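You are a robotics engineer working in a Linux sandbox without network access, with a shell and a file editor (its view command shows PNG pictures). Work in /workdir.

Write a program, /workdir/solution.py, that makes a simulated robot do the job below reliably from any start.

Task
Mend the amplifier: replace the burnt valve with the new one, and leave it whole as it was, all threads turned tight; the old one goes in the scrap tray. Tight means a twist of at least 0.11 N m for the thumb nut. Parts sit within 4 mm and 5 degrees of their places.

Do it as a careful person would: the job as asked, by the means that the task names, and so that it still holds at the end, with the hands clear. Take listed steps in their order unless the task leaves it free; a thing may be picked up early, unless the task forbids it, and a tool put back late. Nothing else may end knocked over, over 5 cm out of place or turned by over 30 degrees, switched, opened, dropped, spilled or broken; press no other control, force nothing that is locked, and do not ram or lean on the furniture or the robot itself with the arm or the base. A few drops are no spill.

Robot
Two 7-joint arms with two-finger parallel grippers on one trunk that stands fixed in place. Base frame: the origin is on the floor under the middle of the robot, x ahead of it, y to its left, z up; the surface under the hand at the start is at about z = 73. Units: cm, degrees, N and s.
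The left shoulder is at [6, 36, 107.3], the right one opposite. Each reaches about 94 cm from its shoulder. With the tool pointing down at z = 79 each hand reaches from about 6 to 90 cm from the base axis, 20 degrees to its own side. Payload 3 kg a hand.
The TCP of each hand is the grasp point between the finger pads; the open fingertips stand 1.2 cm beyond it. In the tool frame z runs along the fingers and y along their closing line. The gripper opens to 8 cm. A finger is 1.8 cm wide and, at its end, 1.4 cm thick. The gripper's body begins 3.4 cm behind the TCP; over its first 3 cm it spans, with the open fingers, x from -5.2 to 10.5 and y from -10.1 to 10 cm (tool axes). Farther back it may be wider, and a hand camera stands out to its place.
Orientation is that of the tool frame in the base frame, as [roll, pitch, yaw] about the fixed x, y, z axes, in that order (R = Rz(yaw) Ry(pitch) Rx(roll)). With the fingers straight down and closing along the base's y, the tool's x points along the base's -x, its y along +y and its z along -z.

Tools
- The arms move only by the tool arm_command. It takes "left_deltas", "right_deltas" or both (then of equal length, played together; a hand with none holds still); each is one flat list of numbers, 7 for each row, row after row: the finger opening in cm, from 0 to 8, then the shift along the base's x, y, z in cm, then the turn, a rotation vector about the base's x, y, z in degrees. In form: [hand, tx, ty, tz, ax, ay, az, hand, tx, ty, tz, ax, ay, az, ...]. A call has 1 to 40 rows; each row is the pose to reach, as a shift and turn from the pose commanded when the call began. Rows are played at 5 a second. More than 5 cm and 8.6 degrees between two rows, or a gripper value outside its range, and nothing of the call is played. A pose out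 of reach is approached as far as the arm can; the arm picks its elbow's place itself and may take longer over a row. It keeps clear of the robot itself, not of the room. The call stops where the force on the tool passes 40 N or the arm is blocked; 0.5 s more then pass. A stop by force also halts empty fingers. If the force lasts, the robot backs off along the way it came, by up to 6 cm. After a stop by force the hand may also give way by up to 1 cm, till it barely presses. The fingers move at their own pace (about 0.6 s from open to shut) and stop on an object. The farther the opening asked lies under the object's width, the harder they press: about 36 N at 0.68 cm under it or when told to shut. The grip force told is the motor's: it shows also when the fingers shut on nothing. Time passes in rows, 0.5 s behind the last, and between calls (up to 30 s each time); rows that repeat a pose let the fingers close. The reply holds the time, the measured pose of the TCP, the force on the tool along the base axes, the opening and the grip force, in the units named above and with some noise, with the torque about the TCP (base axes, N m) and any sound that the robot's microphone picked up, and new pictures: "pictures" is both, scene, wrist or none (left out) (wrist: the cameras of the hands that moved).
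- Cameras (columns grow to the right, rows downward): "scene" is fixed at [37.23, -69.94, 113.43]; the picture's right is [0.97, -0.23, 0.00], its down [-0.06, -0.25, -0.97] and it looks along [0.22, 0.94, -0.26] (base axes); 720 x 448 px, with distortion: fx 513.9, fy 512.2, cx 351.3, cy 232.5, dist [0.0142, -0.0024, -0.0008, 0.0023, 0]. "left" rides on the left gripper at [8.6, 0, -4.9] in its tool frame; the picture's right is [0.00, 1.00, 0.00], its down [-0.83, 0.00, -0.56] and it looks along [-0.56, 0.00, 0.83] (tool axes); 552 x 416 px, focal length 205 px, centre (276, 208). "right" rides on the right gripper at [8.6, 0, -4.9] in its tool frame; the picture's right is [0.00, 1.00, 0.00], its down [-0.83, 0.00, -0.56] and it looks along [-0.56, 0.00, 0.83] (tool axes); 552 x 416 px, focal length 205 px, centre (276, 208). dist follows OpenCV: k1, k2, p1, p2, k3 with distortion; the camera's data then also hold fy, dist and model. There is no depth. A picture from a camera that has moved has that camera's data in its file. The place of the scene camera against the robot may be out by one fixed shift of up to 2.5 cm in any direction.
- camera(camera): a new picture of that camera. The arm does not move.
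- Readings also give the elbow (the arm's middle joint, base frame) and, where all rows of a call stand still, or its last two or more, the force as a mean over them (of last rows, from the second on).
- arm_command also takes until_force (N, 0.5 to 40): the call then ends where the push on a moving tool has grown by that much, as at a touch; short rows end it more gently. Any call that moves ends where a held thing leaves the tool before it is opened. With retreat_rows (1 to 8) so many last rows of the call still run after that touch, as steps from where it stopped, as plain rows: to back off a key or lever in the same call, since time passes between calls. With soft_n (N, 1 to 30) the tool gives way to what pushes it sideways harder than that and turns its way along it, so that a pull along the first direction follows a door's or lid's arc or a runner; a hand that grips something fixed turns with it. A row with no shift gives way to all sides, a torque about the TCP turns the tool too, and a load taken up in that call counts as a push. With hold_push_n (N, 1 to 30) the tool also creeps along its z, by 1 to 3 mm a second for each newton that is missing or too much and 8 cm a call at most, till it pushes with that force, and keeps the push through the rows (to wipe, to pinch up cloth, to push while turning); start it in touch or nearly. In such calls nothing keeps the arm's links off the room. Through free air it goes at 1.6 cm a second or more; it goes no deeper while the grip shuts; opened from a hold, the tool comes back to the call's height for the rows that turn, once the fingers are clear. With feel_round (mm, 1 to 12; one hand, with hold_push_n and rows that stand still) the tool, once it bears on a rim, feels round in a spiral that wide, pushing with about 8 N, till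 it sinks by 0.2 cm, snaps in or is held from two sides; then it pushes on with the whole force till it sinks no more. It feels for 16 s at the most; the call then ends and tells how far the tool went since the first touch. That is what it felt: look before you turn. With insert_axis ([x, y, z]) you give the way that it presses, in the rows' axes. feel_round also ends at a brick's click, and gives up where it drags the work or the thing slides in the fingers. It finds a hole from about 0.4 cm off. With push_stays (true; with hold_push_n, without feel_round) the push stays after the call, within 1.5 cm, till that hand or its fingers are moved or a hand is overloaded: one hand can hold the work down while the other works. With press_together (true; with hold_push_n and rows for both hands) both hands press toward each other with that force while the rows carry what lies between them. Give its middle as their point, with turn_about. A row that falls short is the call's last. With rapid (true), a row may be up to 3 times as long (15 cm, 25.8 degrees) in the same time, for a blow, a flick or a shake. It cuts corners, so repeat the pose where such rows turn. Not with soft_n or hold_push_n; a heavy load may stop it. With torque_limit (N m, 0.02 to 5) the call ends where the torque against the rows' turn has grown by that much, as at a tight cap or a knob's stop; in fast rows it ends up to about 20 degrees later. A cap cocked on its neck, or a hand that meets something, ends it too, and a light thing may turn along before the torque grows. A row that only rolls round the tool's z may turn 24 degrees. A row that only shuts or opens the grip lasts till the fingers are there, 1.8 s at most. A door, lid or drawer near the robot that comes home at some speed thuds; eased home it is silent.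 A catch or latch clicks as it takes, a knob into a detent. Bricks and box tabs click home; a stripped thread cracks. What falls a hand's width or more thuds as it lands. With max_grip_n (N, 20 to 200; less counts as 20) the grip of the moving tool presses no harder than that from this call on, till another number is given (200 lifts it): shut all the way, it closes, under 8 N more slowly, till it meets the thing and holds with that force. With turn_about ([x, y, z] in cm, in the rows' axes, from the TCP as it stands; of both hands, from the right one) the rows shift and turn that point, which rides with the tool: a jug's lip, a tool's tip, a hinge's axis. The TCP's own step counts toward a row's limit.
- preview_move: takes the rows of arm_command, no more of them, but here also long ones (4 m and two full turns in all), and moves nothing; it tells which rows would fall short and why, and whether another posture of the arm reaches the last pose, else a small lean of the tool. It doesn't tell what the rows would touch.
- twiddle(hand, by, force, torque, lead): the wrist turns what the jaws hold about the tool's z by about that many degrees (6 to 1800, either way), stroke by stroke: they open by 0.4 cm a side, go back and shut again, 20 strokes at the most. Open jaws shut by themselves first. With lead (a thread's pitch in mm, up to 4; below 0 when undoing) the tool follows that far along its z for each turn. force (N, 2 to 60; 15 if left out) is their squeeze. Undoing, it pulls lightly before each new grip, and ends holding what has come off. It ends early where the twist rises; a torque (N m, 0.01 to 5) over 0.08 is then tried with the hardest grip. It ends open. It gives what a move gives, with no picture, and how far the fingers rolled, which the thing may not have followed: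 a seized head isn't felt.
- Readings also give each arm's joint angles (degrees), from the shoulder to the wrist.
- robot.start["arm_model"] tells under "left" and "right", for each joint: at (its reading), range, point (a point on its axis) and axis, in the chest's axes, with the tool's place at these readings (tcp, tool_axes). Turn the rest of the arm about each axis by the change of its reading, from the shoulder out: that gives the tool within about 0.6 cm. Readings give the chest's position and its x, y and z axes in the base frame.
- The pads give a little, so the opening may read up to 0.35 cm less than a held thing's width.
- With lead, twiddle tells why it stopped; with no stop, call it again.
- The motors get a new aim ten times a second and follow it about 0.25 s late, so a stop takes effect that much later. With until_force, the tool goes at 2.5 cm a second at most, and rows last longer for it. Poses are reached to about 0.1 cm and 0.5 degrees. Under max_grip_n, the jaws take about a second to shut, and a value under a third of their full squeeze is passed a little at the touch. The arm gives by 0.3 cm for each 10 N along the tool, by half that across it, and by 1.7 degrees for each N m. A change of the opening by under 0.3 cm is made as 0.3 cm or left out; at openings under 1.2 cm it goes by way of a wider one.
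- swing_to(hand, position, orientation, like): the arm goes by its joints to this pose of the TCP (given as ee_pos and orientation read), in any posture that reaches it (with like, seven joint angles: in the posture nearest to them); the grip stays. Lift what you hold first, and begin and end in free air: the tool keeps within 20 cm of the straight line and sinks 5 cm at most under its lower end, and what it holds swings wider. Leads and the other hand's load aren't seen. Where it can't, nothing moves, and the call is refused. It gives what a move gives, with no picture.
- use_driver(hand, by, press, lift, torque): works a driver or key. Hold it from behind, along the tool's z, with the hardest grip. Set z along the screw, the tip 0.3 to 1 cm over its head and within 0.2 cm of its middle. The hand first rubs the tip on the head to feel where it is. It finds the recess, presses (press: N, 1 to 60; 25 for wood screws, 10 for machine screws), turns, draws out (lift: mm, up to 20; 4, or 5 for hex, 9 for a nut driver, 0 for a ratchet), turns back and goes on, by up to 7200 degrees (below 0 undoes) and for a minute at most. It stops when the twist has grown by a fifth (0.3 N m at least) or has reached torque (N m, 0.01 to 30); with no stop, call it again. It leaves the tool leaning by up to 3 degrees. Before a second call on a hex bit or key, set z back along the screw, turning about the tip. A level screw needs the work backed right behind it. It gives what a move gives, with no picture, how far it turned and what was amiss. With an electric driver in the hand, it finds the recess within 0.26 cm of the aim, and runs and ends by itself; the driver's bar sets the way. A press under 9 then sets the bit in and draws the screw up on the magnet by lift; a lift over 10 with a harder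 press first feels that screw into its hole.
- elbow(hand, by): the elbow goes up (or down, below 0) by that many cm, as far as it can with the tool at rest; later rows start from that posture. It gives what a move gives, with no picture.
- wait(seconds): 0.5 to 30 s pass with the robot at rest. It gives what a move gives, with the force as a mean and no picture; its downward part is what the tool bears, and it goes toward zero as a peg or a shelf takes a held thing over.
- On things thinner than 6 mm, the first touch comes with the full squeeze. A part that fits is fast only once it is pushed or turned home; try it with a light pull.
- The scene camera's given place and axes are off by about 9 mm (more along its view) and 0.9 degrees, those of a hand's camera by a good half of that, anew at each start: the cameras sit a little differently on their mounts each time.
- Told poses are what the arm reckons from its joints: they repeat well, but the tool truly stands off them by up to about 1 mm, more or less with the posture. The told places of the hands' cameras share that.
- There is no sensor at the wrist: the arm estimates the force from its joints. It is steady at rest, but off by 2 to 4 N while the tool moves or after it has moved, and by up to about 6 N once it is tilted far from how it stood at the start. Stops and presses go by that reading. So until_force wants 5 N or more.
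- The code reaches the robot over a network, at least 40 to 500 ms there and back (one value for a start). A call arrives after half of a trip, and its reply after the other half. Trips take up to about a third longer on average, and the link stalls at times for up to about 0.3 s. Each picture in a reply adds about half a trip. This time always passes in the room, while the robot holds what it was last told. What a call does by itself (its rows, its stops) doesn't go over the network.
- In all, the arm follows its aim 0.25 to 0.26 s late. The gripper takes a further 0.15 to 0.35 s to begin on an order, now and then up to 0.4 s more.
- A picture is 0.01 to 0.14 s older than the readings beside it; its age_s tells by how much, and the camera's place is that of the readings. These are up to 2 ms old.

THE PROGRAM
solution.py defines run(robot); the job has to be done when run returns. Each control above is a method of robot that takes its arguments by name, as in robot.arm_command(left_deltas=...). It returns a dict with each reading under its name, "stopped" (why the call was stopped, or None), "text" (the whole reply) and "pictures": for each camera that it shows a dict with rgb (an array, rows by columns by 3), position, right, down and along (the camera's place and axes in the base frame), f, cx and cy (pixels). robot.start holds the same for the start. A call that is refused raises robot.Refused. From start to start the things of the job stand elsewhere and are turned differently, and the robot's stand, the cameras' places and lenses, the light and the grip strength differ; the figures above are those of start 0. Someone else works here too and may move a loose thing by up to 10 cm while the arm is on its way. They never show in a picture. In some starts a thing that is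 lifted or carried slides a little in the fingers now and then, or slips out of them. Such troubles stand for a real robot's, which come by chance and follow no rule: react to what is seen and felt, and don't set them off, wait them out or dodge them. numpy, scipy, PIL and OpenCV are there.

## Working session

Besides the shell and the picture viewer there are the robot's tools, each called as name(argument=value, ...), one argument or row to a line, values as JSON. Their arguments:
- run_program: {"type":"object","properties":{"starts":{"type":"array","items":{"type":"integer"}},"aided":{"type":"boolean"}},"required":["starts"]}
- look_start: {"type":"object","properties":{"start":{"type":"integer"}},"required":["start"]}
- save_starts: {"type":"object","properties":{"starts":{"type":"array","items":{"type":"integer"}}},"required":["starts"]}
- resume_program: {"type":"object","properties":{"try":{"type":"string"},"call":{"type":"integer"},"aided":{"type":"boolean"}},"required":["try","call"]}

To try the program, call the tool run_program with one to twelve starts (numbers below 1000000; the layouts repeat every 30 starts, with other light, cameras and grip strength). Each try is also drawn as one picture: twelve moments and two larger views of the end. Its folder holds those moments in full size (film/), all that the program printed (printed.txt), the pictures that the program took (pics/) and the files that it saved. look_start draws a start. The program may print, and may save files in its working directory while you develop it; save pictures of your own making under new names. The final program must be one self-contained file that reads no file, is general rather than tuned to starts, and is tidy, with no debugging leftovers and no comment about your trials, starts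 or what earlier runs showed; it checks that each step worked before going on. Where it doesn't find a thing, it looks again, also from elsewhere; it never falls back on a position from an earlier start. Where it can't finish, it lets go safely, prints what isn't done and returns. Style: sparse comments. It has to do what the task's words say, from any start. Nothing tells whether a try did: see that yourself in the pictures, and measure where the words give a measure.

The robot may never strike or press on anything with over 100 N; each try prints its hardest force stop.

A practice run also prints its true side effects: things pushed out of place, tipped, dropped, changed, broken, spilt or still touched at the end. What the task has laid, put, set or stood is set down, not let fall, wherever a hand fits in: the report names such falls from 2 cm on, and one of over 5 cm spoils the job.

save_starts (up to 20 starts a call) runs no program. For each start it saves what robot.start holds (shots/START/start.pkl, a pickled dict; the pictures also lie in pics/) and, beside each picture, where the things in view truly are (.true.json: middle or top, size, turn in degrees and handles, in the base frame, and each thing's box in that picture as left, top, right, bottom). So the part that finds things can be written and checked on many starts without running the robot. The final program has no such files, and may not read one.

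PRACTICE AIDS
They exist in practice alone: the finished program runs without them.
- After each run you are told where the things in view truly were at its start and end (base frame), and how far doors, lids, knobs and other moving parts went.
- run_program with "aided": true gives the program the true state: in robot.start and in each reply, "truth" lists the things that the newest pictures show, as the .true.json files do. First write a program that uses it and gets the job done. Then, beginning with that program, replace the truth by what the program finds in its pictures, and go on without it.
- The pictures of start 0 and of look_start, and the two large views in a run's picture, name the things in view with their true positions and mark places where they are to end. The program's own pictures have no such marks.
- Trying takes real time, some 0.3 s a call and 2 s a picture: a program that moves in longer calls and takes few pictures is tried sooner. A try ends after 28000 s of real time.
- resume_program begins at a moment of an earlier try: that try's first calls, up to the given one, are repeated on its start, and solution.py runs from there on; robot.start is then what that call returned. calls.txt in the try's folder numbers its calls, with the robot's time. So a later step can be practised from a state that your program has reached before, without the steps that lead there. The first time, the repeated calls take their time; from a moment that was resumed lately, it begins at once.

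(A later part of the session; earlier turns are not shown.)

```bash
cd /workdir && cat src/arm.py src/dev.py inj.py e17.py
```

```text
# The arms

def way_out(rot):
    return UP if rot[2, 2] < -0.96 else -rot[:, 2]


class Arm:
    def __init__(self, robot, side):
        self.robot, self.side = robot, side
        self.sign = 1 if side == "left" else -1
        self.shoulder = np.array([6, 36 * self.sign])
        self.amp, self.load, self.sounds = None, None, ""
        picture = self.read(robot.start, anew=True)["pictures"][side]
        self.opening = min(self.gap, 8.0)
        self.mount = np.concatenate([camera_axes(picture) @ (picture["position"] - self.pos), np.zeros(3)])

    def read(self, reply, anew=False):
        self.pos = np.array(reply[self.side + "_ee_pos"], float)
        self.rot = Rotation.from_euler("xyz", reply[self.side + "_orientation"], degrees=True).as_matrix()
        self.gap, self.joints = reply[self.side + "_finger_gap"], reply[self.side + "_joint angles"]
        self.sounds += "".join(line for line in reply["text"].splitlines() if line.startswith("heard"))
        if anew:
            self.aim, self.aim_rot = self.pos, self.rot
        return reply

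    @property
    def pose(self):
        return frame(self.pos, self.rot)

    def bearing(self, pos):
        return heading(pos[:2] - self.shoulder)

    def facing(self, pos, roll):
        """The upright hand whose last joint stands at about this angle."""
        return upright(self.bearing(pos) + self.sign * roll)

    def strain(self, pos, rot):
        """How awkward a pose is: about 1 where the arm no longer reaches it."""
        roll = wrap(self.sign * (heading(rot[:, 1]) - 90 - self.bearing(pos)) + 45) - 45
        reach = apart(pos - 20 * rot[:, 2], self.shoulder)
        return (0.1 * max(0, roll - 100, -170 - roll) + 0.001 * abs(roll + 30) + 0.2 * max(0, reach - 76)
                + 0.02 * max(0, 42 - reach) + 0.1 * max(0, -self.sign * self.bearing(pos) - 56))

    def effort(self, grasp, pose, obstacles):
        room = clearance(obstacles, carry(pose, hand(grasp.opening)))
        return grasp.cost + self.strain(*split(pose)) + 1.5 * (room < 0.1) - min(room, 0.7)

    def ranked(self, grasps, pose_of, obstacles, tried=()):
        """The grasps in order of their ease and of the room they leave; those tried in vain come later."""
        def cost(grasp):
            pose = pose_of(grasp)
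            return self.effort(grasp, pose, obstacles) + 0.6 * sum(not differ(pose, other, 0.9, 15) for other in tried)

        return sorted(grasps, key=cost)

    def deltas(self, poses):
        rows = []
        for opening, pos, rot in poses:
            turn = Rotation.from_matrix(rot @ self.aim_rot.T).as_rotvec(degrees=True)
            rows += [float(x) for x in (opening, *(pos - self.aim), *turn)]
        return {self.side + "_deltas": rows}

    def reaches(self, pos, rot):
        rows = self.path(level(pos, ABOVE), rot, 4.0)[::-2][::-1] + [(self.opening, pos, rot)]
        return "every row is in reach" in self.robot.preview_move(**self.deltas(rows))["text"]

    def play(self, poses, **options):
        reply = self.robot.arm_command(**self.deltas(poses), pictures="none", **options)
        self.opening, self.aim, self.aim_rot = poses[-1]
        self.read(reply, anew=bool(reply["stopped"]) or "hold_push_n" in options)
        if self.load and (self.gap < self.load.grasp.width - 0.6 or "left the" in (reply["stopped"] or "")):
            part, self.load = self.load.part, None
            part.near, part.astray = self.pos, True
            raise Setback(f"the {part.name} slipped out of the fingers")
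        return reply

    def path(self, pos, rot, step):
        """Rows to a pose, rolling the way that keeps the wrist within its range."""
        rel = self.aim_rot.T @ rot
        quat = Rotation.from_matrix(rel).as_quat()
        roll = np.degrees(2 * np.arctan2(quat[2], quat[3]))
        wrist = self.joints[6] - self.sign * (self.bearing(pos) - self.bearing(self.pos))
        roll = min(roll + 360.0 * np.arange(-2, 3), key=lambda r: abs(wrist - self.sign * r + 45) + 0.1 * abs(r))
        swing = Rotation.from_matrix(rel @ spin(UP, -roll)).as_rotvec()
        shift, tilt = pos - self.aim, np.degrees(norm(swing))
        per_row = 20 if tilt < 0.01 and norm(shift) < 0.001 else 8
        n = max(1, int(np.ceil(max(norm(shift) / step, np.hypot(tilt, roll) / per_row))))
        return [(self.opening, self.aim + shift * t,
                 self.aim_rot @ Rotation.from_rotvec(swing * t).as_matrix() @ spin(UP, roll * t))
                for t in np.arange(1, n + 1) / n]

    def move(self, pos, rot=None, step=None, **options):
        """Go straight to a pose; tells whether something stopped it."""
        step = step or (2.5 if self.load else 4.0)
        rows = self.path(np.array(pos, float), self.aim_rot if rot is None else rot, step)
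        rows.append(rows[-1])
        return any(self.play(rows[k:k + 40], **options)["stopped"] for k in range(0, len(rows), 40))

    def go(self, pos, rot=None, step=None):
        """A move through free air, which has to arrive."""
        rot = self.aim_rot if rot is None else rot
        for slack in ((0.4, 1.6), (0.8, 4)):
            if self.move(pos, rot, step):
                break
            if not differ(self.pose, frame(pos, rot), *slack):
                return
            self.aim, self.aim_rot = self.pos, self.rot
        raise Setback(f"the {self.side} hand did not get where it was sent")

    def body(self):
        """Points on the hand and its load, in the tool's frame."""
        return np.vstack([hand(self.gap)] + ([carry(self.load.pose, self.load.part.body)] if self.load else []))

    def rise(self, *rots):
        """Up till the hand and its load clear everything on the bench, also in these attitudes."""
        z = max(ABOVE, *(92.5 - (self.body() @ rot[2]).min() for rot in (self.aim_rot, *rots)))
        if self.aim[2] < z - 0.2:
            self.go(level(self.aim, z), step=2.0 if self.load else 3.0)
        return z

    def travel(self, pos, rot, opening=None):
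        over = max(self.rise(rot), pos[2])
        if opening and not self.load:
            self.opening = opening
        self.go(level(pos, over), rot)
        if pos[2] < over:
            self.go(pos)

    def hover(self, place, z, rot=None):
        """Bring the camera over a place, or beside it if the hand is turned, as far as the arm reaches."""
        out = level(place + (5 * X if rot is None else 3 * rot[:, 0]), 0) - level(self.shoulder, 0)
        out *= np.clip(norm(out), 40, 75) / norm(out)
        self.travel(level(self.shoulder, z) + out, upright(0) if rot is None else rot, 8.0)

    def trim(self):
        """Take out the sideways error that a move has left."""
        error = level(self.aim - self.pos, 0)
        if norm(error) > 0.05:
            self.go(self.aim + error)

    def touch(self, z, force=7.0, step=0.25):
        """Sink to z or to the first touch; gives the height of the touch, or None."""
        return self.pos[2] if self.move(level(self.aim, z), step=step, until_force=force) else None

    def reach(self, shift):
        goal = self.aim + shift
        if self.move(goal, step=0.45, until_force=7) and (goal - self.pos) @ shift > 0.25 * norm(shift):
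            raise Setback("the fingers met something on their way in")

    def reach_down(self, z):
        self.reach((z - self.aim[2]) * UP)

    def grip(self, load):
        self.play([(max(0.0, load.grasp.width - 1.3), self.aim, self.aim_rot)] * 3)
        if not -0.3 < self.gap - load.grasp.width < 0.3 + load.grasp.askew:
            self.release(load.grasp.opening)
            raise Setback(f"the fingers did not get hold of the {load.part.name}")
        self.load = load

    def release(self, opening):
        self.load = None
        self.play([(opening, self.aim, self.aim_rot)] * 2)

    def peel_off(self):
        """Let go of a standing valve with a little twist, since its glass may cling to a pad."""
        self.release(4.3)
        self.play([(4.3, self.aim, self.aim_rot @ spin(UP, roll)) for roll in (6, 12, 12, 0, -12, -12, 0, 0)])

    def strokes(self, count, way, axis):
        """Turn a nut off (way 1) or on (way -1) in wide wrist strokes that follow its thread."""
        rolls = np.linspace(-130, 100, 11)[::way * self.sign]
        heights = np.clip(self.aim[2] + way * 0.051 * np.linspace(0, count, 10 * count + 1), 90.3, 90.82)
        for k in range(count):
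            zs = heights[10 * k:10 * k + 11]
            rows = [(1.1 if way > 0 else 1.45, level(axis, z), self.facing(axis, q)) for z, q in zip(zs, rolls)]
            rows.append(rows[-1])
            if k < count - 1:
                rows += [(2.8, level(axis, zs[-1]), self.facing(axis, q)) for q in (*rolls[::-1], rolls[0])]
            if self.play(rows)["stopped"]:
                raise Setback("the hand was stopped while turning a nut")

    def firm_stroke(self, axis):
        """One more stroke that tightens a nut; tells whether the twist rose well past what counts as tight."""
        self.release(2.8)
        self.go(level(axis, 90.3), self.stroke_start(-1, axis))
        self.play([(1.1, self.aim, self.aim_rot)] * 3)
        rows = [(1.1, self.aim, self.aim_rot @ spin(UP, roll)) for roll in np.arange(7, 225, 7)]
        return "torque" in (self.play(rows, torque_limit=0.25)["stopped"] or "")

    def tighten(self, axis):
        """Firm strokes till two in a row have met the stop; tells whether they have."""
        stops = 0
        for _ in range(6):
            stops = stops + 1 if self.firm_stroke(axis) else 0
            if stops == 2 or self.gap < 1.6:
                break
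        return stops == 2

    def stroke_start(self, way, axis):
        return self.facing(axis, -130 if way * self.sign > 0 else 100)

    def look(self):
        return View(self.robot.camera(camera=self.side)["pictures"][self.side], self.pos, self.mount)

    def contorted(self):
        """Whether elbow or wrist have swung far from the posture that the camera was calibrated in."""
        return abs(self.joints[2] - self.joints[0]) > 90 or abs(self.joints[4]) > 110

    def rest(self):
        pos = np.array([45, 46.0 * self.sign, 108])
        with suppress(Setback):
            if norm(self.aim - pos) > 1:
                self.travel(pos, upright(0), 8.0)
        with suppress(Setback):
            if self.pos[2] < 105:
                self.go(level(self.pos, 108), self.rot)
        if norm(self.pos - pos) > 1 or self.contorted():
            self.read(self.robot.swing_to(hand=self.side, position=list(pos), orientation=[180, 0, 180],
                                          like=[-20, -25, 5, 140, 0, 60, -15]), anew=True)


# ---- development logging ----
import json, time, traceback, builtins, pickle, sys
LOG = open('log.txt', 'w'); META = open('meta.jsonl', 'w')
class D: t = 0.0; n = 0; truth = []; calls = 0; job = None; pv = 0; step = -1
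def log(*a): builtins.print(f'{D.t:6.0f} c{D.calls}', *a, file=LOG, flush=True)
def print(*a): log('PRINT', *a); builtins.print(f'{D.t:.0f}', *a)
def r1(x, k=2): return np.round(np.array(x, float), k).tolist()
def tru(name, p):
    name = {'new valve': 'valve'}.get(name, name)
    T = [t for t in D.truth if t['name'] == name and 'centre' in t]
    return min(T, key=lambda t: norm(np.array(t['centre']) - p)) if T else None
class Spy:
    def __init__(s, robot):
        s.r = robot; s.start = dict(robot.start); s.Refused = robot.Refused
        if 'STATES' in globals():
            P = dict(rgb=np.zeros((8, 8, 3), np.uint8), position=np.zeros(3), right=X, down=Y, along=UP); s.start['pictures'] = dict(left=P, right=P)
    def __getattr__(s, name):
        def call(**k):
            D.calls += 1
            try: r = getattr(s.r, name)(**k)
            except s.Refused as e: log('REFUSED', name, str(e)[:200]); raise
            D.t = r.get('time_s', D.t)
            side = k.get('hand') or ('left' if 'left_deltas' in k else 'right')
            heard = [l for l in r['text'].split('\n') if l.startswith('heard')]
            if heard: log('  ', heard)
            D.grip = r.get(side + '_gripper_force')
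            if r.get('stopped'): log('   stop', side, r.get(side + '_ee_pos'), r['stopped'][r['stopped'].find(':') + 2:][:70].replace('the force on the tool changed by as much as was asked; the commanded p', 'touch'))
            if name == 'twiddle': log('   twiddle', r['text'][r['text'].find('fingers rolled'):].replace('\n', '; ')[:150], r[side + '_ee_pos'])
            if name == 'preview_move' and (D.pv < 2 or 'every row' not in r['text']): D.pv += 1; log('   preview', r['text'][:130].replace('\n', '; '), sorted(r) if D.pv == 1 else '')
            if name in ('swing_to',): log('   swing', k['hand'])
            if name == 'camera':
                D.n += 1; D.truth = r.get('truth', [])
                A = getattr(D.job, k['camera'], None)
                if A:
                    f = sys._getframe(1); tag = []
                    while f and len(tag) < 3:
                        if f.f_code.co_name not in ('look', 'w', 'call'): tag.append(f.f_code.co_name)
                        f = f.f_back
                    builtins.print(json.dumps(dict(n=D.n, call=D.calls, tag='<'.join(tag), side=A.side, pos=A.pos.tolist(), rot=A.rot.tolist(), gap=A.gap, q=A.joints, mount=A.mount.tolist(),
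                        amp=A.amp and [*A.amp.xy, A.amp.yaw], load=A.load and A.load.part.name, lpose=A.load and A.load.pose.tolist(), fitted=[p.fitted for p in D.job.nuts + [D.job.cage]], truth=D.truth)), file=META, flush=True)
            return r
        return call
def wrap_fn(cls, name, after=None, before=None):
    old = getattr(cls, name)
    def w(self, *a, **k):
        try: before and before(self, *a, **k)
        except Exception as e: log('LOGBUG', name, repr(e))
        out = old(self, *a, **k)
        try: after and after(self, out, *a, **k)
        except Exception as e: log('LOGBUG', name, repr(e))
        return out
    setattr(cls, name, w)
def lname(look): return next((k for k, v in globals().items() if v is look), '?')
def said(name, seen):
    if not seen: return 'none'
    t = tru(name, seen.pos)
    s = f'{lname(seen.look)} {r1(seen.pos)} yaw {seen.place.yaw:.1f} share {seen.share:.2f}'
    return s + (f" | err {r1(seen.pos[:2] - t['centre'][:2])} z {t['centre'][2]} yaw {t['yaw']} tilt {t['tilt']}" if t else '')
NAMES = dict(CAGE='valve cage', DAMPER='valve damper', TRAY='scrap tray', VALVE='valve', BURNT='burnt valve')
def parts(j): return j.nuts + [j.cage, j.damper, j.burnt, j.valve, j.tray]
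def pl(p): return p and [*map(float, p.xy), p.yaw]
def state(j):
    S = dict(call=D.calls, t=D.t, step=D.step, socket=j.socket, arms=[[A.mount.tolist(), pl(A.amp), A.opening] for A in (j.left, j.right)],
             parts=[[p.fitted, None if p.near is None else list(map(float, p.near)), pl(p.berth), float(p.yaw), p.astray] for p in parts(j)])
    with open('state.jsonl', 'a') as f: f.write(json.dumps(S) + '\n')
def restore(j, S):
    P = lambda x: x and Place(x, x[2])
    j.socket = S['socket']; D.step = S['step'] - 1
    for A, (m, a, o) in zip((j.left, j.right), S['arms']): A.mount, A.amp, A.opening = np.array(m), P(a), o
    for p, (f, n, b, y, *a) in zip(parts(j), S['parts']): p.fitted, p.near, p.berth, p.yaw, p.astray = f, n and np.array(n), P(b), y, a[0] if a else p is j.cage and 'ASTRAY' in globals()
    steps = j.steps()[S['step']:]; j.steps = lambda: steps
def at_step(j, step, *w):
    D.step += 1; log('STEP', D.step, *[getattr(x, 'name', getattr(x, 'side', '')) for x in w]); state(j)
wrap_fn(Job, 'attempt', before=at_step)
wrap_fn(Job, 'settle', after=lambda j, o: state(j))
wrap_fn(Job, 'calibrate', after=lambda j, o, A: log('  mount', r1(A.mount), 'amp', r1([*A.amp.xy, A.amp.yaw]), (tru('valve cage', 0) or {}).get('centre')))
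wrap_fn(Job, 'find', after=lambda j, o, p: log(f'  #{D.n} find', o[0].side, said(p.name, o[2])))
wrap_fn(Job, 'find_fallen_cage', after=lambda j, o: log(f'  #{D.n} fallen', o[0].side, said('valve cage', o[2]), 'tilt', r1(o[2].pose[:3, 2])))
wrap_fn(Job, 'drag_clear', after=lambda j, o, p, A, *a: log('  dragged', p.name, r1(A.pos), r1(p.near)))
wrap_fn(Job, 'inspect', after=lambda j, o, *a: log(f'  #{D.n} inspect', [L is o.look for L in RESTING_NUTS].index(True), said('thumb nut', o)))
wrap_fn(Job, 'free_place', after=lambda j, o, A, l, *a: log(f'  #{D.n} berth', r1(o.xy, 1), o.yaw))
wrap_fn(Sighting, 'again', after=lambda s, o, v: log(f'  #{D.n} again', said(NAMES.get(lname(s.look), 'thumb nut'), o)))
def after_hold(j, o, A, v):
    l = A.load
    if not l or not l.look.slack: return
    t = tru(l.part.name, A.pos)
    ang = lambda P: round(float(np.degrees(np.arctan2(P[0, 2], -P[2, 2]))), 1)
    log(f'  #{D.n} hold', 'SLID' if o else '', 'pose', r1(l.pose[:3, 3]), ang(l.pose), 'now', D.held is not None and (r1((inv(A.pose) @ D.held)[:3, 3]), ang(inv(A.pose) @ D.held)),
        *(['| true', r1(A.rot.T @ (t['centre'] - A.pos)), 'tilt', t['tilt']] if t else []))
wrap_fn(TumbledCage, 'held', after=lambda s, o, v, p: (setattr(D, 'held', o), log('  swing', r1(Rotation.from_matrix((inv(p) @ o)[:3, :3]).as_rotvec(degrees=True)), 'up', r1(o[:3, 2]), r1(cage_likeness(v, o[None, :3, 3], o[None, :3, :3])))))
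wrap_fn(CageLook, 'held', after=lambda s, o, v, p: setattr(D, 'held', o))
wrap_fn(Look, 'held', after=lambda s, o, v, p: setattr(D, 'held', o))
wrap_fn(Job, 'check_hold', after=after_hold)
def after_move(A, o, *a, **k):
    if not o and differ(A.pose, frame(A.aim, A.aim_rot), 0.3, 1.2): log('   resid', A.side, r1(A.pos - A.aim), r1(Rotation.from_matrix(A.rot @ A.aim_rot.T).as_rotvec(degrees=True), 1), r1(A.aim, 0), 'q', A.joints)
wrap_fn(Arm, 'move', after=after_move)
def after_go(A, o, *a, **k):
    c = A.contorted()
    if c != getattr(A, 'was', False) and c: log('   POSTURE', A.side, c, r1(A.pos, 0), A.joints)
    A.was = c
wrap_fn(Arm, 'play', after=after_go)
wrap_fn(Arm, 'firm_stroke', after=lambda A, o, ax: log('  firm', o, 'after', round(wrap(heading(A.stroke_start(-1, ax)[:, 1]) - heading(A.rot[:, 1]) - 150) + 150), 'gap', A.gap, 'grip', D.grip))
wrap_fn(Arm, 'touch', after=lambda A, o, *a, **k: o is None and sys._getframe(2).f_code.co_name not in ('unscrew',) and log('   no touch', r1(A.pos)))
wrap_fn(Arm, 'release', before=lambda A, o: sys._getframe(2).f_code.co_name == 'grip' and log('  bad grip', A.gap))
wrap_fn(Arm, 'grip', after=lambda A, o, l: log('  grip', A.side, l.part.name, A.gap, D.grip, r1(A.pos), 'handy' if l.grasp.handy else (r1(l.grasp.pose[:3, 3], 1), 'z', r1(A.rot[:, 2]), 'turn', round(np.degrees(Rotation.from_matrix(l.grasp.turn).magnitude())))))
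_search = search
def search(view, marks, *a, **k):
    out = _search(view, marks, *a, **k)
    f = sys._getframe(1).f_code.co_name
    if f in ('check_amp', 'rough_amp', 'set_on_stud'): log(f'  #{D.n}', f, r1(out[0].xy - a[0][:2]), round(out[0].yaw, 1), 'alike', round(out[1], 2))
    return out
_run = run
def run(robot):
    init = Job.__init__
    def new(self, r):
        D.job = self; init(self, r)
        if 'STATES' in globals():
            S = STATES[min(STATES, key=lambda t: abs(t - r.start['time_s']))]; D.calls = S['call']; D.t = r.start['time_s']; restore(self, S)
    Job.__init__ = new
    try: (globals().get('experiment') or _run)(Spy(robot))
    except Exception: log(traceback.format_exc()); builtins.print(traceback.format_exc()[-150:])
    log('END', 'cpu', round(time.process_time()))
_finish = Job.finish
def finish(self):
    if self.right.amp and D.truth: self.check_amp(self.right); log('  NUTS', [(t['yaw'], t['centre'][2]) for t in D.truth if t['name'] == 'thumb nut'])
    _finish(self)
Job.finish = finish

# ---- practice only: drop injection ----
class I: plan = {}; gone = 0.0; at = None; rng = np.random.default_rng(); last = None
def arm_drop(A, o, load):
    todo = I.plan.get(load.part.name)
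    I.gone, I.at = 0.0, None
    if todo and todo[0][0](A):
        I.at = I.rng.uniform(*todo[0][1]); log('  ARMED', load.part.name, round(I.at, 1))
wrap_fn(Arm, 'grip', after=arm_drop)
_play = Arm.play
def play(A, poses, **k):
    if A.load and I.at is not None:
        p = A.aim
        for i, (_, q, _r) in enumerate(poses):
            I.gone += norm(q - p); p = q
            if I.gone > I.at:
                load, A.load, I.at = A.load, None, None; I.plan[load.part.name].pop(0)
                wide = load.grasp.width + 2.5
                rest = (poses[i:] + [poses[-1]] * 3)[:3]
                _play(A, poses[:i] + [(wide, q, r) for _, q, r in rest])
                load.part.near, load.part.astray, I.last = A.pos, True, load.part
                log('  DROPPED', load.part.name, r1(A.pos, 1), 'local', r1(A.amp.local(A.pos), 1))
                raise Setback(f"the {load.part.name} slipped out of the fingers")
    return _play(A, poses, **k)
Arm.play = play
def experiment(robot):
    job = Job(robot)
    job.attempt(job.calibrate, job.left); job.attempt(job.calibrate, job.right)
    for nut in (job.nuts[3], job.nuts[0]):
        I.plan['thumb nut'] = [(lambda A: True, (6, 45))]
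        job.attempt(job.take_off, nut)
        I.plan['thumb nut'] = [(lambda A: A.load.grasp.handy, (12, 40))] * 2
        job.attempt(job.screw_on, nut)
    job.attempt(job.finish)
```

```bash
cd /workdir && sed -n 1,360p src/job.py
```

```text
# The job

TRIES, BACK = 20, 15.5
LOOKOUTS = ((-14, -10), (-14, 14), (4, -24), (4, 24), (-10, -42), (-10, 44), (16, -10), (16, 12), (-28, -16), (-28, 16),
            (14, -36), (14, 38))
FALL_LOOKOUTS = ((0, 14), (4, 42), (-16, 20), (-12, -12), (8, -18))
MEETING = np.array([45, 0, 102.0])
BASE_GRIP, SIDEWAYS = MEETING - 4.4 * UP, spin(X, 90) @ upright(90)
PROBES = np.vstack([np.zeros(3), circle(0.25, 0, n=4), circle(0.5, 0, n=8)])


class Job:
    def __init__(self, robot):
        self.robot = robot
        self.left, self.right = Arm(robot, "left"), Arm(robot, "right")
        self.nuts = [Part("thumb nut", ANY_NUT, NUT_BODY, self.left if y > 0 else self.right, (x, y, 0, PLATE),
                          (-13.8 + x, 2.55 * y), sure=0.85) for x, y, _ in sorted(STUDS, key=lambda stud: -stud[1])]
        self.cage = Part("valve cage", CAGE, CAGE_BODY, self.left, (0, 0, -90, 79.2), (-1, 29),
                         (-90, -45, 0, 45), sure=0.55, lookout=106)
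        self.damper = Part("valve damper", DAMPER, DAMPER_BODY, self.left, (0, -1.7, -90, 86.5), (-14, 32),
                           (0, -90), sure=0.7)
        self.burnt = Part("burnt valve", BURNT, VALVE_BODY, self.right, parking=(-17, -14))
        self.valve = Part("new valve", VALVE, VALVE_BODY, self.right, parking=(-17, -14))
        self.tray = Part("scrap tray", TRAY, None, self.right, parking=(6, -20))
        self.socket, self.decoys = None, []

    def steps(self):
        return [("find the amplifier with the left hand", self.calibrate, self.left),
                ("find the amplifier with the right hand", self.calibrate, self.right),
                *[("take a thumb nut off", self.take_off, nut) for nut in self.nuts[::-1]],
                ("take the cage off", self.take_off, self.cage),
                ("take the damper off", self.take_off, self.damper),
                ("put the burnt valve in the scrap tray", self.scrap, self.burnt),
                ("plug the new valve in", self.plug_in, self.valve),
                ("put the damper back", self.put_back, self.damper),
                ("put the cage back", self.put_back, self.cage),
                *[("turn a thumb nut tight", self.screw_on, nut) for nut in self.nuts]]

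    def attempt(self, step, *what):
        for tried in range(TRIES):
            try:
                if tried:
                    self.settle()
                if self.cage.astray and step != self.finish:
                    self.stand_cage()
                step(*what)
                return True
            except (Setback, self.robot.Refused) as trouble:
                print(f"Setback: {trouble}")
        return False

    def settle(self):
        """Let things come to rest, and get both hands empty and clear."""
        reply = self.robot.wait(seconds=3)
        for arm in (self.left, self.right):
            arm.read(reply, anew=True)
            if not arm.load:
                arm.release(min(8.0, max(arm.opening, arm.gap + 1.0)))
                arm.rise()
        for arm in (self.right, self.left):
            if arm.load:
                self.put_aside(arm)

    def finish(self):
        self.settle()
        self.left.rest()
        self.right.rest()

    def other(self, arm):
        return self.right if arm is self.left else self.left

    def use(self, arm):
        self.other(arm).rest()
        if arm.contorted() and not arm.load:
            arm.rest()
        return arm

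    # Finding things

    def rough_amp(self, arm):
        for y in (9, -8, 26):
            self.use(arm).travel(np.array([52, y, 110.0]), upright(0), 8.0)
            place, alike = search(arm.look(), WHOLE_AMP, [62, 5, 0], 35, 0.8, np.arange(-24, 25, 4.0))
            if alike > 0.65:
                return place
        raise Setback("the amplifier is not to be seen")

    def calibrate(self, arm):
        """Work out the amplifier's place and the camera's mounting from the nuts, seen from several sides."""
        amp = self.rough_amp(arm)
        middle = amp.at(0, 6 * arm.sign, 98)
        poses = [(amp.at(-14, y * arm.sign, 106), upright(0)) for y in (26, 10)]
        sights = []
        for pos, rot in poses + [(middle, arm.facing(middle, roll)) for roll in (95, 20, -55, -130)]:
            self.use(arm).travel(pos, rot, 8.0)
            view = arm.look()
            sights += [(view, stud, pixel) for stud in STUDS
                       if (pixel := nut_pixel(view, amp.at(*stud[:2], 90.2))) is not None]

        def misses(n):
            out = [0.6 * (n[:6] - arm.mount), [5 * (n[9] - 90.2)]]
            for view, stud, pixel in sights:
                view.remount(n[:6])
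                out.append(view.project(Place(n[6:8], n[8]).at(*stud[:2], n[9])) - pixel)
            return np.concatenate(out)

        solved = least_squares(misses, [*arm.mount, *amp.xy, amp.yaw, 90.2], loss="soft_l1", f_scale=0.4)
        if len(sights) < 9 or np.median(np.abs(solved.fun[7:])) > 0.5:
            raise Setback("the thumb nuts were not seen well enough")
        arm.mount, arm.amp = solved.x[:6], Place(solved.x[6:8], solved.x[8])

    def check_amp(self, arm):
        """Look whether the amplifier has moved, and follow it; gives the view."""
        amp = arm.amp
        self.use(arm).travel(amp.at(0, 0, 97), upright(amp.yaw), 8.0)
        view = arm.look()
        marks = stud_marks(self.nuts, self.cage.fitted)
        place, alike = search(view, marks, amp.at(), 1.0, 0.15, amp.yaw + np.arange(-3, 3.1))
        if alike < 0.45:
            rough, _ = search(view, CAGED_AMP if self.cage.fitted else OPEN_AMP, amp.at(), 13, 0.6,
                              amp.yaw + np.arange(-45, 46, 3.0))
            place, alike = search(view, marks, rough.at(), 2.0, 0.15, rough.yaw + np.arange(-6, 6.1))
        if alike < 0.35:
            raise Setback("the amplifier's studs are not to be seen")
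        if differ(amp.pose(), place.pose(), 0.3, 1.5):
            for each in (self.left, self.right):
                each.amp = Place.of(place.pose() @ inv(amp.pose()) @ each.amp.pose())
            return self.check_amp(arm)
        return view

    def blocks(self, arm, part):
        """The tall things that the hand has to clear while it handles a part."""
        amp = arm.amp
        blocks = [Block(amp, (-5.7, 10.8), (-12.6, 12.6), CHASSIS), Block(amp, (-7.5, -5), (-12.6, 12.6), 77.6),
                  Block(amp, (-4, 4), (-10, 10), PLATE), Block(amp, (4, 10), (-9.5, 9.5), 87)]
        blocks += [Block(Place(amp.at(*nut.seat[:2])), (-half, half), (-half, half), 90.2)
                   for nut in self.nuts for half in [1.0 if nut.fitted else 0.3]]
        if self.cage.fitted:
            blocks.append(Block(amp, (-0.6, 0.6), (-4.5, 4.5), 91.9))
        elif part is not self.cage and self.cage.berth:
            blocks.append(Block(self.cage.berth, (-10, 10), (-4, 4), 85.7))
        return blocks

    def surroundings(self, arm, views, part, seen):
        """The blocks and all that the views show on the bench besides the part; what stands at its back may be tall."""
        but = carry(seen.pose, part.body) if seen else None
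        return self.blocks(arm, part) + [Clutter(views, but),
                                         TallClutter(views, but, lambda cells: arm.amp.local(cells)[:, 0] > BACK)]

    def spot(self, arm, view, part, centre, radius):
        """The best sighting of a part on any of the surfaces it may rest on, or None."""
        others = [arm.amp.at(*nut.seat[:2], 89.8) if nut.fitted else nut.near for nut in self.nuts if nut is not part]
        studs = carry(arm.amp.pose(), around(STUDS, grid([0], [0], range(80, 91))))

        def on(floor):
            def allowed(centres):
                x, y, _ = arm.amp.local(centres).T
                on_plate, on_amp = (abs(x) < 4) & (abs(y) < 10), (abs(x - 2.55) < 8.3) & (abs(y) < 12.6)
                ok = {BENCH: ~on_amp, CHASSIS: on_amp & ~(on_plate & self.cage.fitted)}.get(floor, on_plate)
                if part not in self.nuts:
                    return ok & (x < BACK + 2)
                ok &= (x < BACK) | (view.shows("bench", centres[:, None] + circle(2, 0, n=8)).mean(1) > 0.45)
                return (ok & ~view.in_line(centres, others + self.decoys, 1.6)
                        & ~view.in_line(centres, studs if floor < PLATE else (), 0.8))
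            return allowed

        floors = [BENCH] + [CHASSIS] * (part in self.nuts) + ([part.seat[3]] if part.seat else [])
        sightings = (part.spot(view, centre, radius, floor, on(floor)) for floor in floors)
        return max(filter(None, sightings), key=SHARE, default=None)

    def arm_for(self, part, place):
        arms = [part.arm] + [self.other(part.arm)] * (part is not self.tray)
        return self.use(min(arms, key=lambda arm: max(arm.strain(place, arm.facing(place, -30)), 0.35)))

    def close_in(self, part, place):
        """Look at a place and follow a sighting till it lies below; gives the arm, its views and the sighting."""
        earlier = far = None
        for _ in range(3):
            arm = self.arm_for(part, place)
            arm.hover(place, max(part.lookout, 102 if arm.amp.local(place)[0] > 11 else 0))
            view = arm.look()
            seen = self.spot(arm, view, part, place, 2.5)
            if not seen or seen.share < part.sure:
                if part in self.nuts and far and far.share >= part.sure:  # glare can hide a nut from above
                    return arm, [earlier, view], far
                seen = max(filter(None, (seen, self.spot(arm, view, part, place, 24))), key=SHARE, default=None)
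            if not seen:
                break
            if apart(seen.pos, place) < 6:
                return arm, [view], seen
            earlier, far, place = view, seen, seen.pos
        return None

    def find(self, part):
        """Look round till a part is seen for sure, or else take the best of the doubtful sightings."""
        amp, doubtful = part.arm.amp, []
        first = amp.at(*part.seat[:2]) if part.fitted else amp.at(*part.parking) if part.near is None else part.near
        for place in [first] + sorted((amp.at(*xy) for xy in LOOKOUTS), key=lambda place: apart(place, first)):
            found = self.close_in(part, place)
            if found and found[2].share >= part.sure:
                break
            doubtful += [found[2]] if found else []
        else:
            found = doubtful and self.close_in(part, max(doubtful, key=SHARE).pos)
        if not found:
            self.decoys, part.astray = [], True
            raise Setback(f"the {part.name} is not to be found")
        part.near, part.yaw = found[2].pos, found[2].place.yaw
        if part in self.nuts and norm(part.near - amp.at(*part.seat[:2], 89.9)) < 0.8:
            part.fitted = True
            raise Setback("a thumb nut is on its stud after all")
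        return found

    def find_fallen_cage(self):
        """Look from three sides at one place after another, and then at the cage itself."""
        cage, amp = self.cage, self.cage.arm.amp
        places = [amp.at() if cage.near is None else cage.near, *(amp.at(*xy) for xy in FALL_LOOKOUTS)]
        for _ in range(len(places) + 2):
            place = places.pop(0)
            arm, views = self.arm_for(cage, place), []
            for roll in (-120, 80, -20):
                arm.hover(place, cage.lookout, arm.facing(place, roll))
                views.append(arm.look())
            seen = cage_anyhow(views, place, 24, cage.yaw)
            if seen.share > 0.7 and apart(seen.pos, place) < 10:
                cage.near, cage.yaw = seen.pos, seen.place.yaw
                return arm, views, seen
            places = [seen.pos, *places] if seen.share > 0.6 else [*places, place]
        raise Setback("the valve cage is not to be found")

    # Picking up and laying down

    def inspect(self, arm, views, rough, obstacles):
        """Look at a nut from more sides to make sure of it and to tell which way up it rests."""
        def above(grasp):
            return frame(8 * UP) @ rough.hand_pose(grasp)

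        self.decoys.append(rough.pos)
        sides = arm.ranked(NUT.grasps, above, obstacles)
        for looks in range(1, 5):
            side, pose = sides[0], above(sides[0])
            sides = [other for other in sides if differ(other.pose, side.pose, 3, 55)]
            while clearance(obstacles, carry(pose, hand(side.opening))) < 0.2:
                pose = frame(UP) @ pose
            arm.travel(*split(pose), side.opening)
            views.append(arm.look())
            seen = triangulate(views, rough)
            clear = [view for view in views if search(view, ANY_NUT.marks, seen.pos, 0.3, 0.3, [0])[1] > 0.75]
            if looks > 1 and len(clear) > 1:
                self.decoys.pop()
                return resting_nut(clear, seen)
        raise Setback("what looked like a thumb nut is not one, or has moved")

    def plan_grasp(self, part, arm, views, seen):
        """The best grasp that there is room and reach for, and the sighting that it belongs to."""
        obstacles = []
        if seen.floor == BENCH or part in self.nuts:
            tray = TRAY.spot(views[-1], seen.pos, 14)
            obstacles = tray_walls(tray.place) if tray else []
            if part in self.nuts:
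                seen = self.inspect(arm, views, seen, obstacles + self.surroundings(arm, views, part, seen))
            obstacles += self.surroundings(arm, views, part, seen)
        low = carry(seen.pose, part.body)[:, 2].max() < 81.8
        worth_trying = 0 if low and len(part.tried) > 1 else 12
        for grasp in arm.ranked(seen.look.grasps, seen.hand_pose, obstacles, part.tried)[:worth_trying]:
            pose = seen.hand_pose(grasp)
            if clearance(obstacles, carry(pose, hand(grasp.opening))) > -0.3 and arm.reaches(*split(pose)):
                part.tried.append(pose)
                return seen, grasp
        if low:
            part.tried = []
            self.drag_clear(part, arm, seen, obstacles)
        raise Setback(f"the {part.name} lay where no hand could grasp it")

    def drag_clear(self, part, arm, seen, obstacles):
        """Press on a part with shut fingers and draw it to where it can be grasped."""
        body = carry(seen.pose, part.body)
        top = level((body.min(0) + body.max(0)) / 2, body[:, 2].max() + 1.2)

        def crowding(points, shift):
            swept = around(np.outer(np.linspace(0.2, 1, 5), shift), points)
            return 40 * sum((0.5 - obstacle.distance(swept)).clip(0).mean() for obstacle in obstacles)

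        def toil(shift):
            efforts = (arm.effort(grasp, frame(shift) @ seen.hand_pose(grasp), obstacles) for grasp in seen.look.grasps)
            return min(efforts) + 0.02 * norm(shift) + crowding(body * [1, 1, 0] + BENCH * UP, shift)

        shift = min((shift for far in (4, 8, 12) for shift in circle(far, 0, n=12) if (top + shift)[0] > 39), key=toil)
        rot = min(map(upright, range(0, 360, 15)),
                  key=lambda rot: 10 * crowding(carry(frame(top, rot), hand(0)), shift) + arm.strain(top, rot))
        self.use(arm).travel(top + 2 * UP, rot, 0.1)
        if arm.touch(top[2] - 0.6) is not None:
            arm.go(arm.aim - 0.15 * UP)
            arm.move(arm.aim + shift, step=0.4, until_force=20)
            arm.go(arm.aim + 2 * UP)
            part.near = seen.pos + shift

    def pick(self, part, found, aside=False):
        """Take a part that has been found; tells whether its own arm now holds it the way it is fitted."""
        arm = found[0]
        seen, grasp = self.plan_grasp(part, *found)
        load, ready = Load(part, seen.look, grasp), arm is part.arm and grasp.handy and not aside
        berth = (seen.place if seen.floor == BENCH else part.berth) if ready else self.free_place(arm, load, seen)
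        pos, rot = split(seen.hand_pose(grasp))
        back = 3.5 * way_out(rot)
        self.use(arm).travel(pos + back + 3.5 * UP, rot, grasp.opening)
        if closer := seen.again(arm.look()):
            pos, rot = split(closer.hand_pose(grasp))
            arm.go(pos + back, rot, 2.0)
        if not closer or not closer.again(arm.look()):
            raise Setback(f"the {part.name} is no longer where it was seen")
        arm.trim()
        arm.reach(pos - level(pos + back, arm.aim[2]))
        arm.grip(load)
        part.fitted, part.berth, part.tried = False, berth, []
        arm.go(arm.aim + 2.5 * UP, step=0.7)
        return ready

    def fetch(self, part):
        """Get a part into its own arm's fingers the way it is fitted, laying it out anew where that is needed."""
        for _ in range(6):
            found = self.find(part)
            if self.pick(part, found):
                return found[0]
            self.put_aside(found[0])
        raise Setback(f"the {part.name} could not be laid out for a good grasp")

    def convey(self, arm, pos, rot):
        """Carry the load to a pose, no higher than the things on the way demand."""
        self.use(arm)
        rows = [(None, arm.aim, arm.aim_rot)] + arm.path(pos, rot, 2.0)
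        swept = np.vstack([carry(frame(level(at, 0), turn), arm.body()) for _, at, turn in rows])
        blocks = self.blocks(arm, arm.load.part) + [
            Block(arm.amp, (-200, 200), (-200, 200), 76.3 if apart(pos, arm.aim) < 30 else 82),
            Block(arm.amp, (BACK + 3, 200), (-200, 200), 95)]
        over = max(pos[2], arm.aim[2], *(block.top + 0.8 - swept[near, 2].min() for block in blocks
                                         if (near := block.distance(swept * [1, 1, 0]) < 1.0).any()))
        for goal, turn in ((level(arm.aim, over), arm.aim_rot), (level(pos, over), rot), (pos, rot)):
            if differ(frame(goal, turn), frame(arm.aim, arm.aim_rot), 0.05, 0.2):
                arm.go(goal, turn)

    def via_side(self, arm, rot):
        """Take a nut up or down beside the amplifier, where it would fall far from the bench's edges."""
        self.convey(arm, arm.amp.at(2.6, 22.5 * arm.sign, 78.8), rot)

    def check_hold(self, arm, view):
        """See whether the load has slid in the fingers, and follow it; tells whether it has."""
        load = arm.load
        seen = load.look.held(view, arm.pose @ load.pose)
        slid = seen is not None and differ(seen, arm.pose @ load.pose, *load.look.slack)
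        if slid:
            load.pose = inv(arm.pose) @ seen
        return slid

    def free_place(self, arm, load, seen=None):
        """The bare stretch of bench nearest to a part's parking place where it can be laid and taken again."""
        part = load.part
        tipping = [grasp for grasp in load.look.grasps if load.grasp.cost and not (grasp.cost or grasp.handy)]
```

```bash
cd /workdir && sed -n 361,700p src/job.py
```

```text
        for xy in (part.parking, *LOOKOUTS[:4]):
            wish = arm.amp.at(*xy, BENCH)
            self.use(arm).hover(wish, part.lookout)
            obstacles = self.surroundings(arm, [arm.look()], part, seen)
            span = np.arange(-15, 15.1, 1.5)
            options = [(0.05 * apart(centre, wish) + 0.02 * k, Place(centre, yaw))
                       for centre in wish + grid(span, span, [0]) for k, yaw in enumerate(part.yaws)
                       if centre[0] > 39 and apart(centre, part.arm.shoulder) < 72]
            least, best = 1.8, None
            for cost, place in sorted(options, key=lambda option: option[0]):
                if cost > least:
                    break
                pose = load.laid_at(place)
                pos, rot = load.hand_for(pose)
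                cost += arm.strain(pos, rot) + 0.2 * sum(not differ(place.pose(), old, 3, 30) for old in part.laid)
                if cost > least or clearance(obstacles, carry(pose, part.body) * [1, 1, 0] + BENCH * UP) < 2.8:
                    continue
                cost += min((part.arm.effort(grasp, place.pose(BENCH) @ grasp.pose, obstacles) + 0.7
                             for grasp in tipping), default=part.arm.strain(place.at(), upright(place.yaw)))
                if cost < least and clearance(obstacles, carry(frame(pos, rot), HAND)) > 0.6 and arm.reaches(pos, rot):
                    least, best = cost, place
            if best:
                part.laid.append(best.pose())
                return best
        raise Setback(f"there is no room to lay the {part.name} down")

    def put_aside(self, arm):
        part = arm.load.part
        if arm is self.left and arm.load.look is STANDING_VALVE:
            arm = self.pass_to_right()
        load = arm.load
        part.berth = berth = part.berth or self.free_place(arm, load)
        pos, rot = load.hand_for(load.laid_at(berth))
        if part in self.nuts and arm.aim[2] > PLATE:
            self.via_side(arm, arm.aim_rot)
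        self.convey(arm, pos + 4.5 * UP, rot)
        touched = arm.touch(pos[2] - 0.8, step=0.3)
        if touched is not None and touched > pos[2] + 1.2:
            part.berth = Place(berth.xy + [-2, 3], berth.yaw) if part is self.cage else None
            raise Setback(f"the {part.name} met something on its way down")
        arm.release(load.grasp.opening)
        part.near, part.yaw = berth.at(z=BENCH + 1), berth.yaw
        arm.go(arm.aim + 4 * way_out(rot), step=1.2)

    def stand_cage(self):
        """Find the cage after a mishap and, if it has tumbled, stand it on the bench."""
        cage = self.cage
        found = arm, _, seen = self.find_fallen_cage()
        cage.fitted = seen.floor != BENCH
        if seen.look is not CAGE:
            self.pick(cage, found, aside=True)
            arm.go(level(arm.aim, max(arm.aim[2], 88)), step=1.0)
            self.check_hold(arm, arm.look())
            self.put_aside(arm)
        elif not cage.fitted:
            cage.berth = seen.place
        cage.astray = False

    # Stripping and rebuilding

    def take_off(self, part):
        arm = part.arm
        if part.fitted and part in self.nuts:
            part.berth = self.free_place(arm, Load(part, NUT))
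            self.unscrew(part)
        else:
            if part.fitted:
                self.check_amp(arm)
            found = arm, _, seen = self.find(part)
            if seen.floor == BENCH and seen.share >= part.sure:
                part.fitted = False
                return
            self.pick(part, found, aside=True)
        self.put_aside(arm)

    def unscrew(self, nut):
        arm, load = nut.arm, Load(nut, NUT)
        self.check_amp(arm)
        axis = arm.amp.at(*nut.seat[:2])
        arm.travel(level(axis, 92), arm.stroke_start(1, axis), 2.8)
        nut.fitted, nut.near = False, level(axis, PLATE + 1)
        arm.trim()
        arm.reach_down(90.3)
        arm.strokes(11, 1, axis)
        arm.release(2.8)
        arm.go(arm.aim, upright(nut.berth.yaw))
        arm.grip(load)
        if arm.touch(arm.aim[2] + 1.5, 8.0, 0.3) is not None:
            arm.release(2.8)
            raise Setback("a thumb nut is still on its thread")

    def put_back(self, part):
        """Lower the damper or the cage on to its seat, probing round where it stands on something."""
        view = self.check_amp(part.arm)
        if part.fitted and part.at_home(self.find(part)[2]):
            return
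        if part is self.cage and not part.fitted and not self.damper.at_home(self.damper.home().again(view)):
            self.put_back(self.damper)
        arm, home = self.fetch(part), part.home()
        pos, rot = arm.load.hand_for(home.pose)
        self.convey(arm, level(pos, 91 + pos[2] - home.floor), rot)
        self.check_hold(arm, arm.look())
        pos, rot = arm.load.hand_for(home.pose)
        arm.go(level(pos, arm.aim[2]), rot)
        arm.trim()
        for offset in PROBES:
            arm.go(level(pos + offset, arm.aim[2]))
            touched = arm.touch(pos[2] - 0.7, step=0.4)
            if touched is None or touched < pos[2] + 0.3:
                break
            arm.go(level(arm.aim, touched + 0.7))
        if touched is None or touched > pos[2] + 0.3:
            raise Setback(f"the {part.name} did not find its seat")
        arm.release(arm.load.grasp.opening)
        part.fitted, part.yaw = True, home.place.yaw
        arm.go(arm.aim + 7 * UP, step=1.5)
        if not part.at_home(home.again(arm.look())):
            part.astray = True
            raise Setback(f"the {part.name} does not sit in its place")

    def screw_on(self, nut):
        arm = nut.arm
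        self.check_amp(arm)
        axis = arm.amp.at(*nut.seat[:2])
        if nut.fitted:
            arm.travel(level(axis, 92), arm.stroke_start(-1, axis), 2.8)
            arm.reach_down(90.72)
        else:
            axis = self.set_on_stud(self.fetch(nut), axis)
        arm.strokes(9, -1, axis)
        tight = arm.tighten(axis)
        nut.fitted = arm.gap > 1.6
        arm.release(2.8)
        if not nut.fitted:
            raise Setback("a thumb nut is not on its stud")
        arm.go(level(axis, 92.4), step=1.5)
        arm.release(0.0)
        if all((arm.touch(91.3, step=0.2) or 0) > 91.7 for _ in range(2)):
            self.take_off(nut)
            raise Setback("a thumb nut has not run down its stud")
        arm.rise()
        if not tight:
            raise Setback("a thumb nut does not feel tight")

    def set_on_stud(self, arm, axis):
        """Set the held nut on its stud; gives the stud's place as seen from close by."""
        nut = arm.load.part
        rot = arm.aim_rot if arm.strain(axis, arm.aim_rot) < 0.3 else arm.facing(axis, -30)
        if arm.aim[2] < PLATE:
            self.via_side(arm, rot)
        self.convey(arm, level(axis, 92.9), rot)
        view = arm.look()
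        if self.check_hold(arm, view):
            raise Setback("a thumb nut has slid in the fingers")
        place, alike = search(view, stud_marks([nut], True), arm.amp.at(), 0.5, 0.1, [arm.amp.yaw])
        if alike > 2:
            axis = place.at(*nut.seat[:2])
        arm.go(level(axis, 92))
        arm.trim()
        touched = arm.touch(90.45, step=0.15)
        if touched is not None and touched > 91.05:
            arm.play([(arm.opening, arm.aim, arm.aim_rot)] * 3, hold_push_n=8, feel_round=3)
            touched = arm.pos[2]
        if touched is None or touched > 91.05:
            raise Setback("a thumb nut did not find its stud")
        arm.release(2.8)
        nut.fitted, nut.near = True, level(axis, PLATE + 1)
        arm.go(level(axis, 90.72))
        arm.go(arm.aim, arm.stroke_start(-1, axis))
        return axis

    # The valves

    def pass_to_right(self):
        """Hand a valve from the left hand, which holds it from above, to the right, which takes its base."""
        top, side = self.left, self.right
        part = top.load.part
        self.use(top).travel(MEETING, upright(0))
        side.opening = 5.0
        side.go(BASE_GRIP - 12 * Y, SIDEWAYS)
        try:
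            side.go(BASE_GRIP - 5 * Y, step=2.0)
            if side.move(BASE_GRIP, step=0.5, until_force=8):
                raise Setback(f"the right hand met the {part.name} too early")
            side.grip(Load(part, part.look))
            top.peel_off()
            top.go(MEETING + 7 * UP, step=1.5)
            top.rest()
        finally:
            self.part_hands()
        return side

    def pass_to_left(self):
        top, side = self.left, self.right
        side.travel(BASE_GRIP - 12 * Y, upright(90))
        side.go(BASE_GRIP - 6 * Y, SIDEWAYS)
        side.go(BASE_GRIP)
        try:
            top.travel(MEETING + 7 * UP, upright(0), 4.6)
            top.go(MEETING + 3.8 * UP)
            top.reach_down(MEETING[2])
            top.grip(Load(side.load.part, STANDING_VALVE))
            side.release(4.6)
        finally:
            if not top.load:
                top.go(MEETING + 7 * UP, step=1.5)
                top.rest()
            self.part_hands()
        side.rest()

    def part_hands(self):
        self.right.go(BASE_GRIP - 9 * Y, step=1.5)
        self.right.go(BASE_GRIP - 28 * Y, upright(90))

    def socket_taken(self):
        """Look whether a valve stands in the burnt one's socket, which is first told by that valve's milky cap."""
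        view, amp = self.check_amp(self.left), self.left.amp
        if self.socket is None:
            caps = {y: view.sample(view.rgb.mean(2), view.project(amp.at(0, y, 87.5) + VALVE_CAP)) for y in SOCKETS}
            milky = [y for y, cap in caps.items() if np.ptp(np.percentile(cap, (10, 90))) < 0.3 * np.median(cap)]
            if len(milky) != 1:
                raise Setback("the burnt valve cannot be told from the sound one")
            self.socket = milky[0]
        return view.shows("black", amp.at(0, self.socket) + VALVE_FOOT).mean() > 0.55

    def unplug(self, burnt):
        arm = self.left
        arm.travel(arm.amp.at(0, self.socket, 90), upright(arm.amp.yaw - 90), 4.4)
        arm.trim()
        arm.reach_down(85.55)
        arm.grip(Load(burnt, STANDING_VALVE))
        if arm.move(level(arm.aim, 88), step=0.3):
            arm.release(4.4)
            raise Setback("the burnt valve does not come out")
        arm.rise()

    def scrap(self, burnt):
        if self.socket_taken():
            self.unplug(burnt)
            self.pass_to_right()
        elif self.scrapped():
            return
        else:
            self.fetch(burnt)
        arm, _, tray = self.find(self.tray)
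        obstacles, opening = tray_walls(tray.place) + self.blocks(arm, burnt), arm.load.grasp.width + 0.8

        def laid(way):
            flip, skew, roll, dx, dy, lift = way
            return tray.place.pose(75 + lift) @ frame([dx, dy, 0], spin(UP, flip + skew) @ spin(X, roll) @ LYING)

        def merit(way):
            pos, rot = arm.load.hand_for(laid(way))
            room = clearance(obstacles, carry(frame(pos, rot), hand(opening)))
            return min(room, 0.6) - np.abs(way) @ [0, 0.004, 0.008, 0.05, 0.02, 0.2] - arm.strain(pos, rot)

        ways = product((0, 180), (0, -10, 10), (0, -10, 10), (0, -1, 1), (0, -0.5, 0.5), (0, 0.6, 1.2))
        pose = laid(max(ways, key=merit))
        pos, rot = arm.load.hand_for(pose)
        arm.travel(pos + 4.5 * UP, rot)
        if not tray.again(arm.look().cut_off(carry(arm.pose @ arm.load.pose, burnt.body))):
            raise Setback("the scrap tray is no longer where it was seen")
        touched = arm.touch(pos[2] - 0.3, step=0.3)
        if touched is not None and touched > pos[2] + 1.0:
            raise Setback("the burnt valve met the tray's rim")
        arm.release(opening)
        burnt.near = pose[:3, 3]
        arm.go(pos + 5 * UP, step=1.2)
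        if not self.scrapped():
            raise Setback("the burnt valve is not seen in the tray")

    def scrapped(self):
        _, (view,), tray = self.find(self.tray)
        yaws = tray.place.yaw + np.add.outer((0, 180), np.arange(-40, 41, 10)).ravel()
        return search(view, BURNT.marks[:2], level(tray.pos, 75), 2, 0.5, yaws)[1] > 0.68

    def plug_in(self, valve):
        arm, taken = self.left, self.socket_taken()
        axis, rot = arm.amp.at(0, self.socket), upright(arm.amp.yaw - 90)
        if not taken:
            self.fetch(valve)
            self.pass_to_left()
            arm.travel(level(axis, 89), rot)
            arm.trim()
            self.find_socket(arm, axis)
            arm.release(4.4)
            valve.near = axis
            arm.go(level(axis, arm.aim[2]))
        else:
            arm.travel(level(axis, 90), rot, 4.4)
        arm.reach_down(85.7)
        arm.grip(Load(valve, STANDING_VALVE))
        self.press_home(arm, axis)

    def press_home(self, arm, axis):
        """Push the held valve down till it snaps in, let go, and feel where its top stands."""
        load, arm.load, arm.sounds = arm.load, None, ""
        for force in (25, 36):
            if "snap" not in arm.sounds:
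                arm.move(level(arm.aim, 83.7), step=0.15, until_force=force)
                arm.go(level(arm.aim, 85.6))
        arm.peel_off()
        arm.go(level(axis, 91), step=1.5)
        arm.release(0.0)
        if arm.gap > 2:
            arm.load = load
            raise Setback("the new valve came out again with the fingers")
        top = arm.touch(88.2, step=0.2)
        if top is not None and "snap" not in arm.sounds.rpartition("pop")[2]:
            arm.move(level(axis, 87), step=0.15, until_force=36)
        arm.go(level(axis, 91))
        if top is None or top > 89 and "snap" not in arm.sounds.rpartition("pop")[2]:
            raise Setback("the new valve has not snapped home")

    def find_socket(self, arm, axis):
        """Probe with the held valve till its spigot drops into the socket."""
        heights = []
        for offset in PROBES:
            arm.go(level(axis + offset, arm.aim[2]))
            heights.append(arm.touch(85.0))
            if heights[-1] is None:
                raise Setback("the new valve did not meet its socket")
            if heights[-1] < max(86.2, max(heights) - 0.6):
                return
            arm.go(level(arm.aim, heights[-1] + 1.4))
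            if heights[-1] > heights[0] + 0.6:
                arm.go(level(axis, arm.aim[2]))
                arm.touch(85.0)
                return
        raise Setback("the new valve did not find its socket")


def run(robot):
    job = Job(robot)
    steps = job.steps()
    while steps and job.attempt(*steps[0][1:]):
        del steps[0]
    clear = job.attempt(job.finish)
    undone = [name for name, *_ in steps] + ["get the hands empty and clear"] * (not clear)
    print("Not done: " + "; ".join(undone) if undone else "The amplifier is mended.")
```

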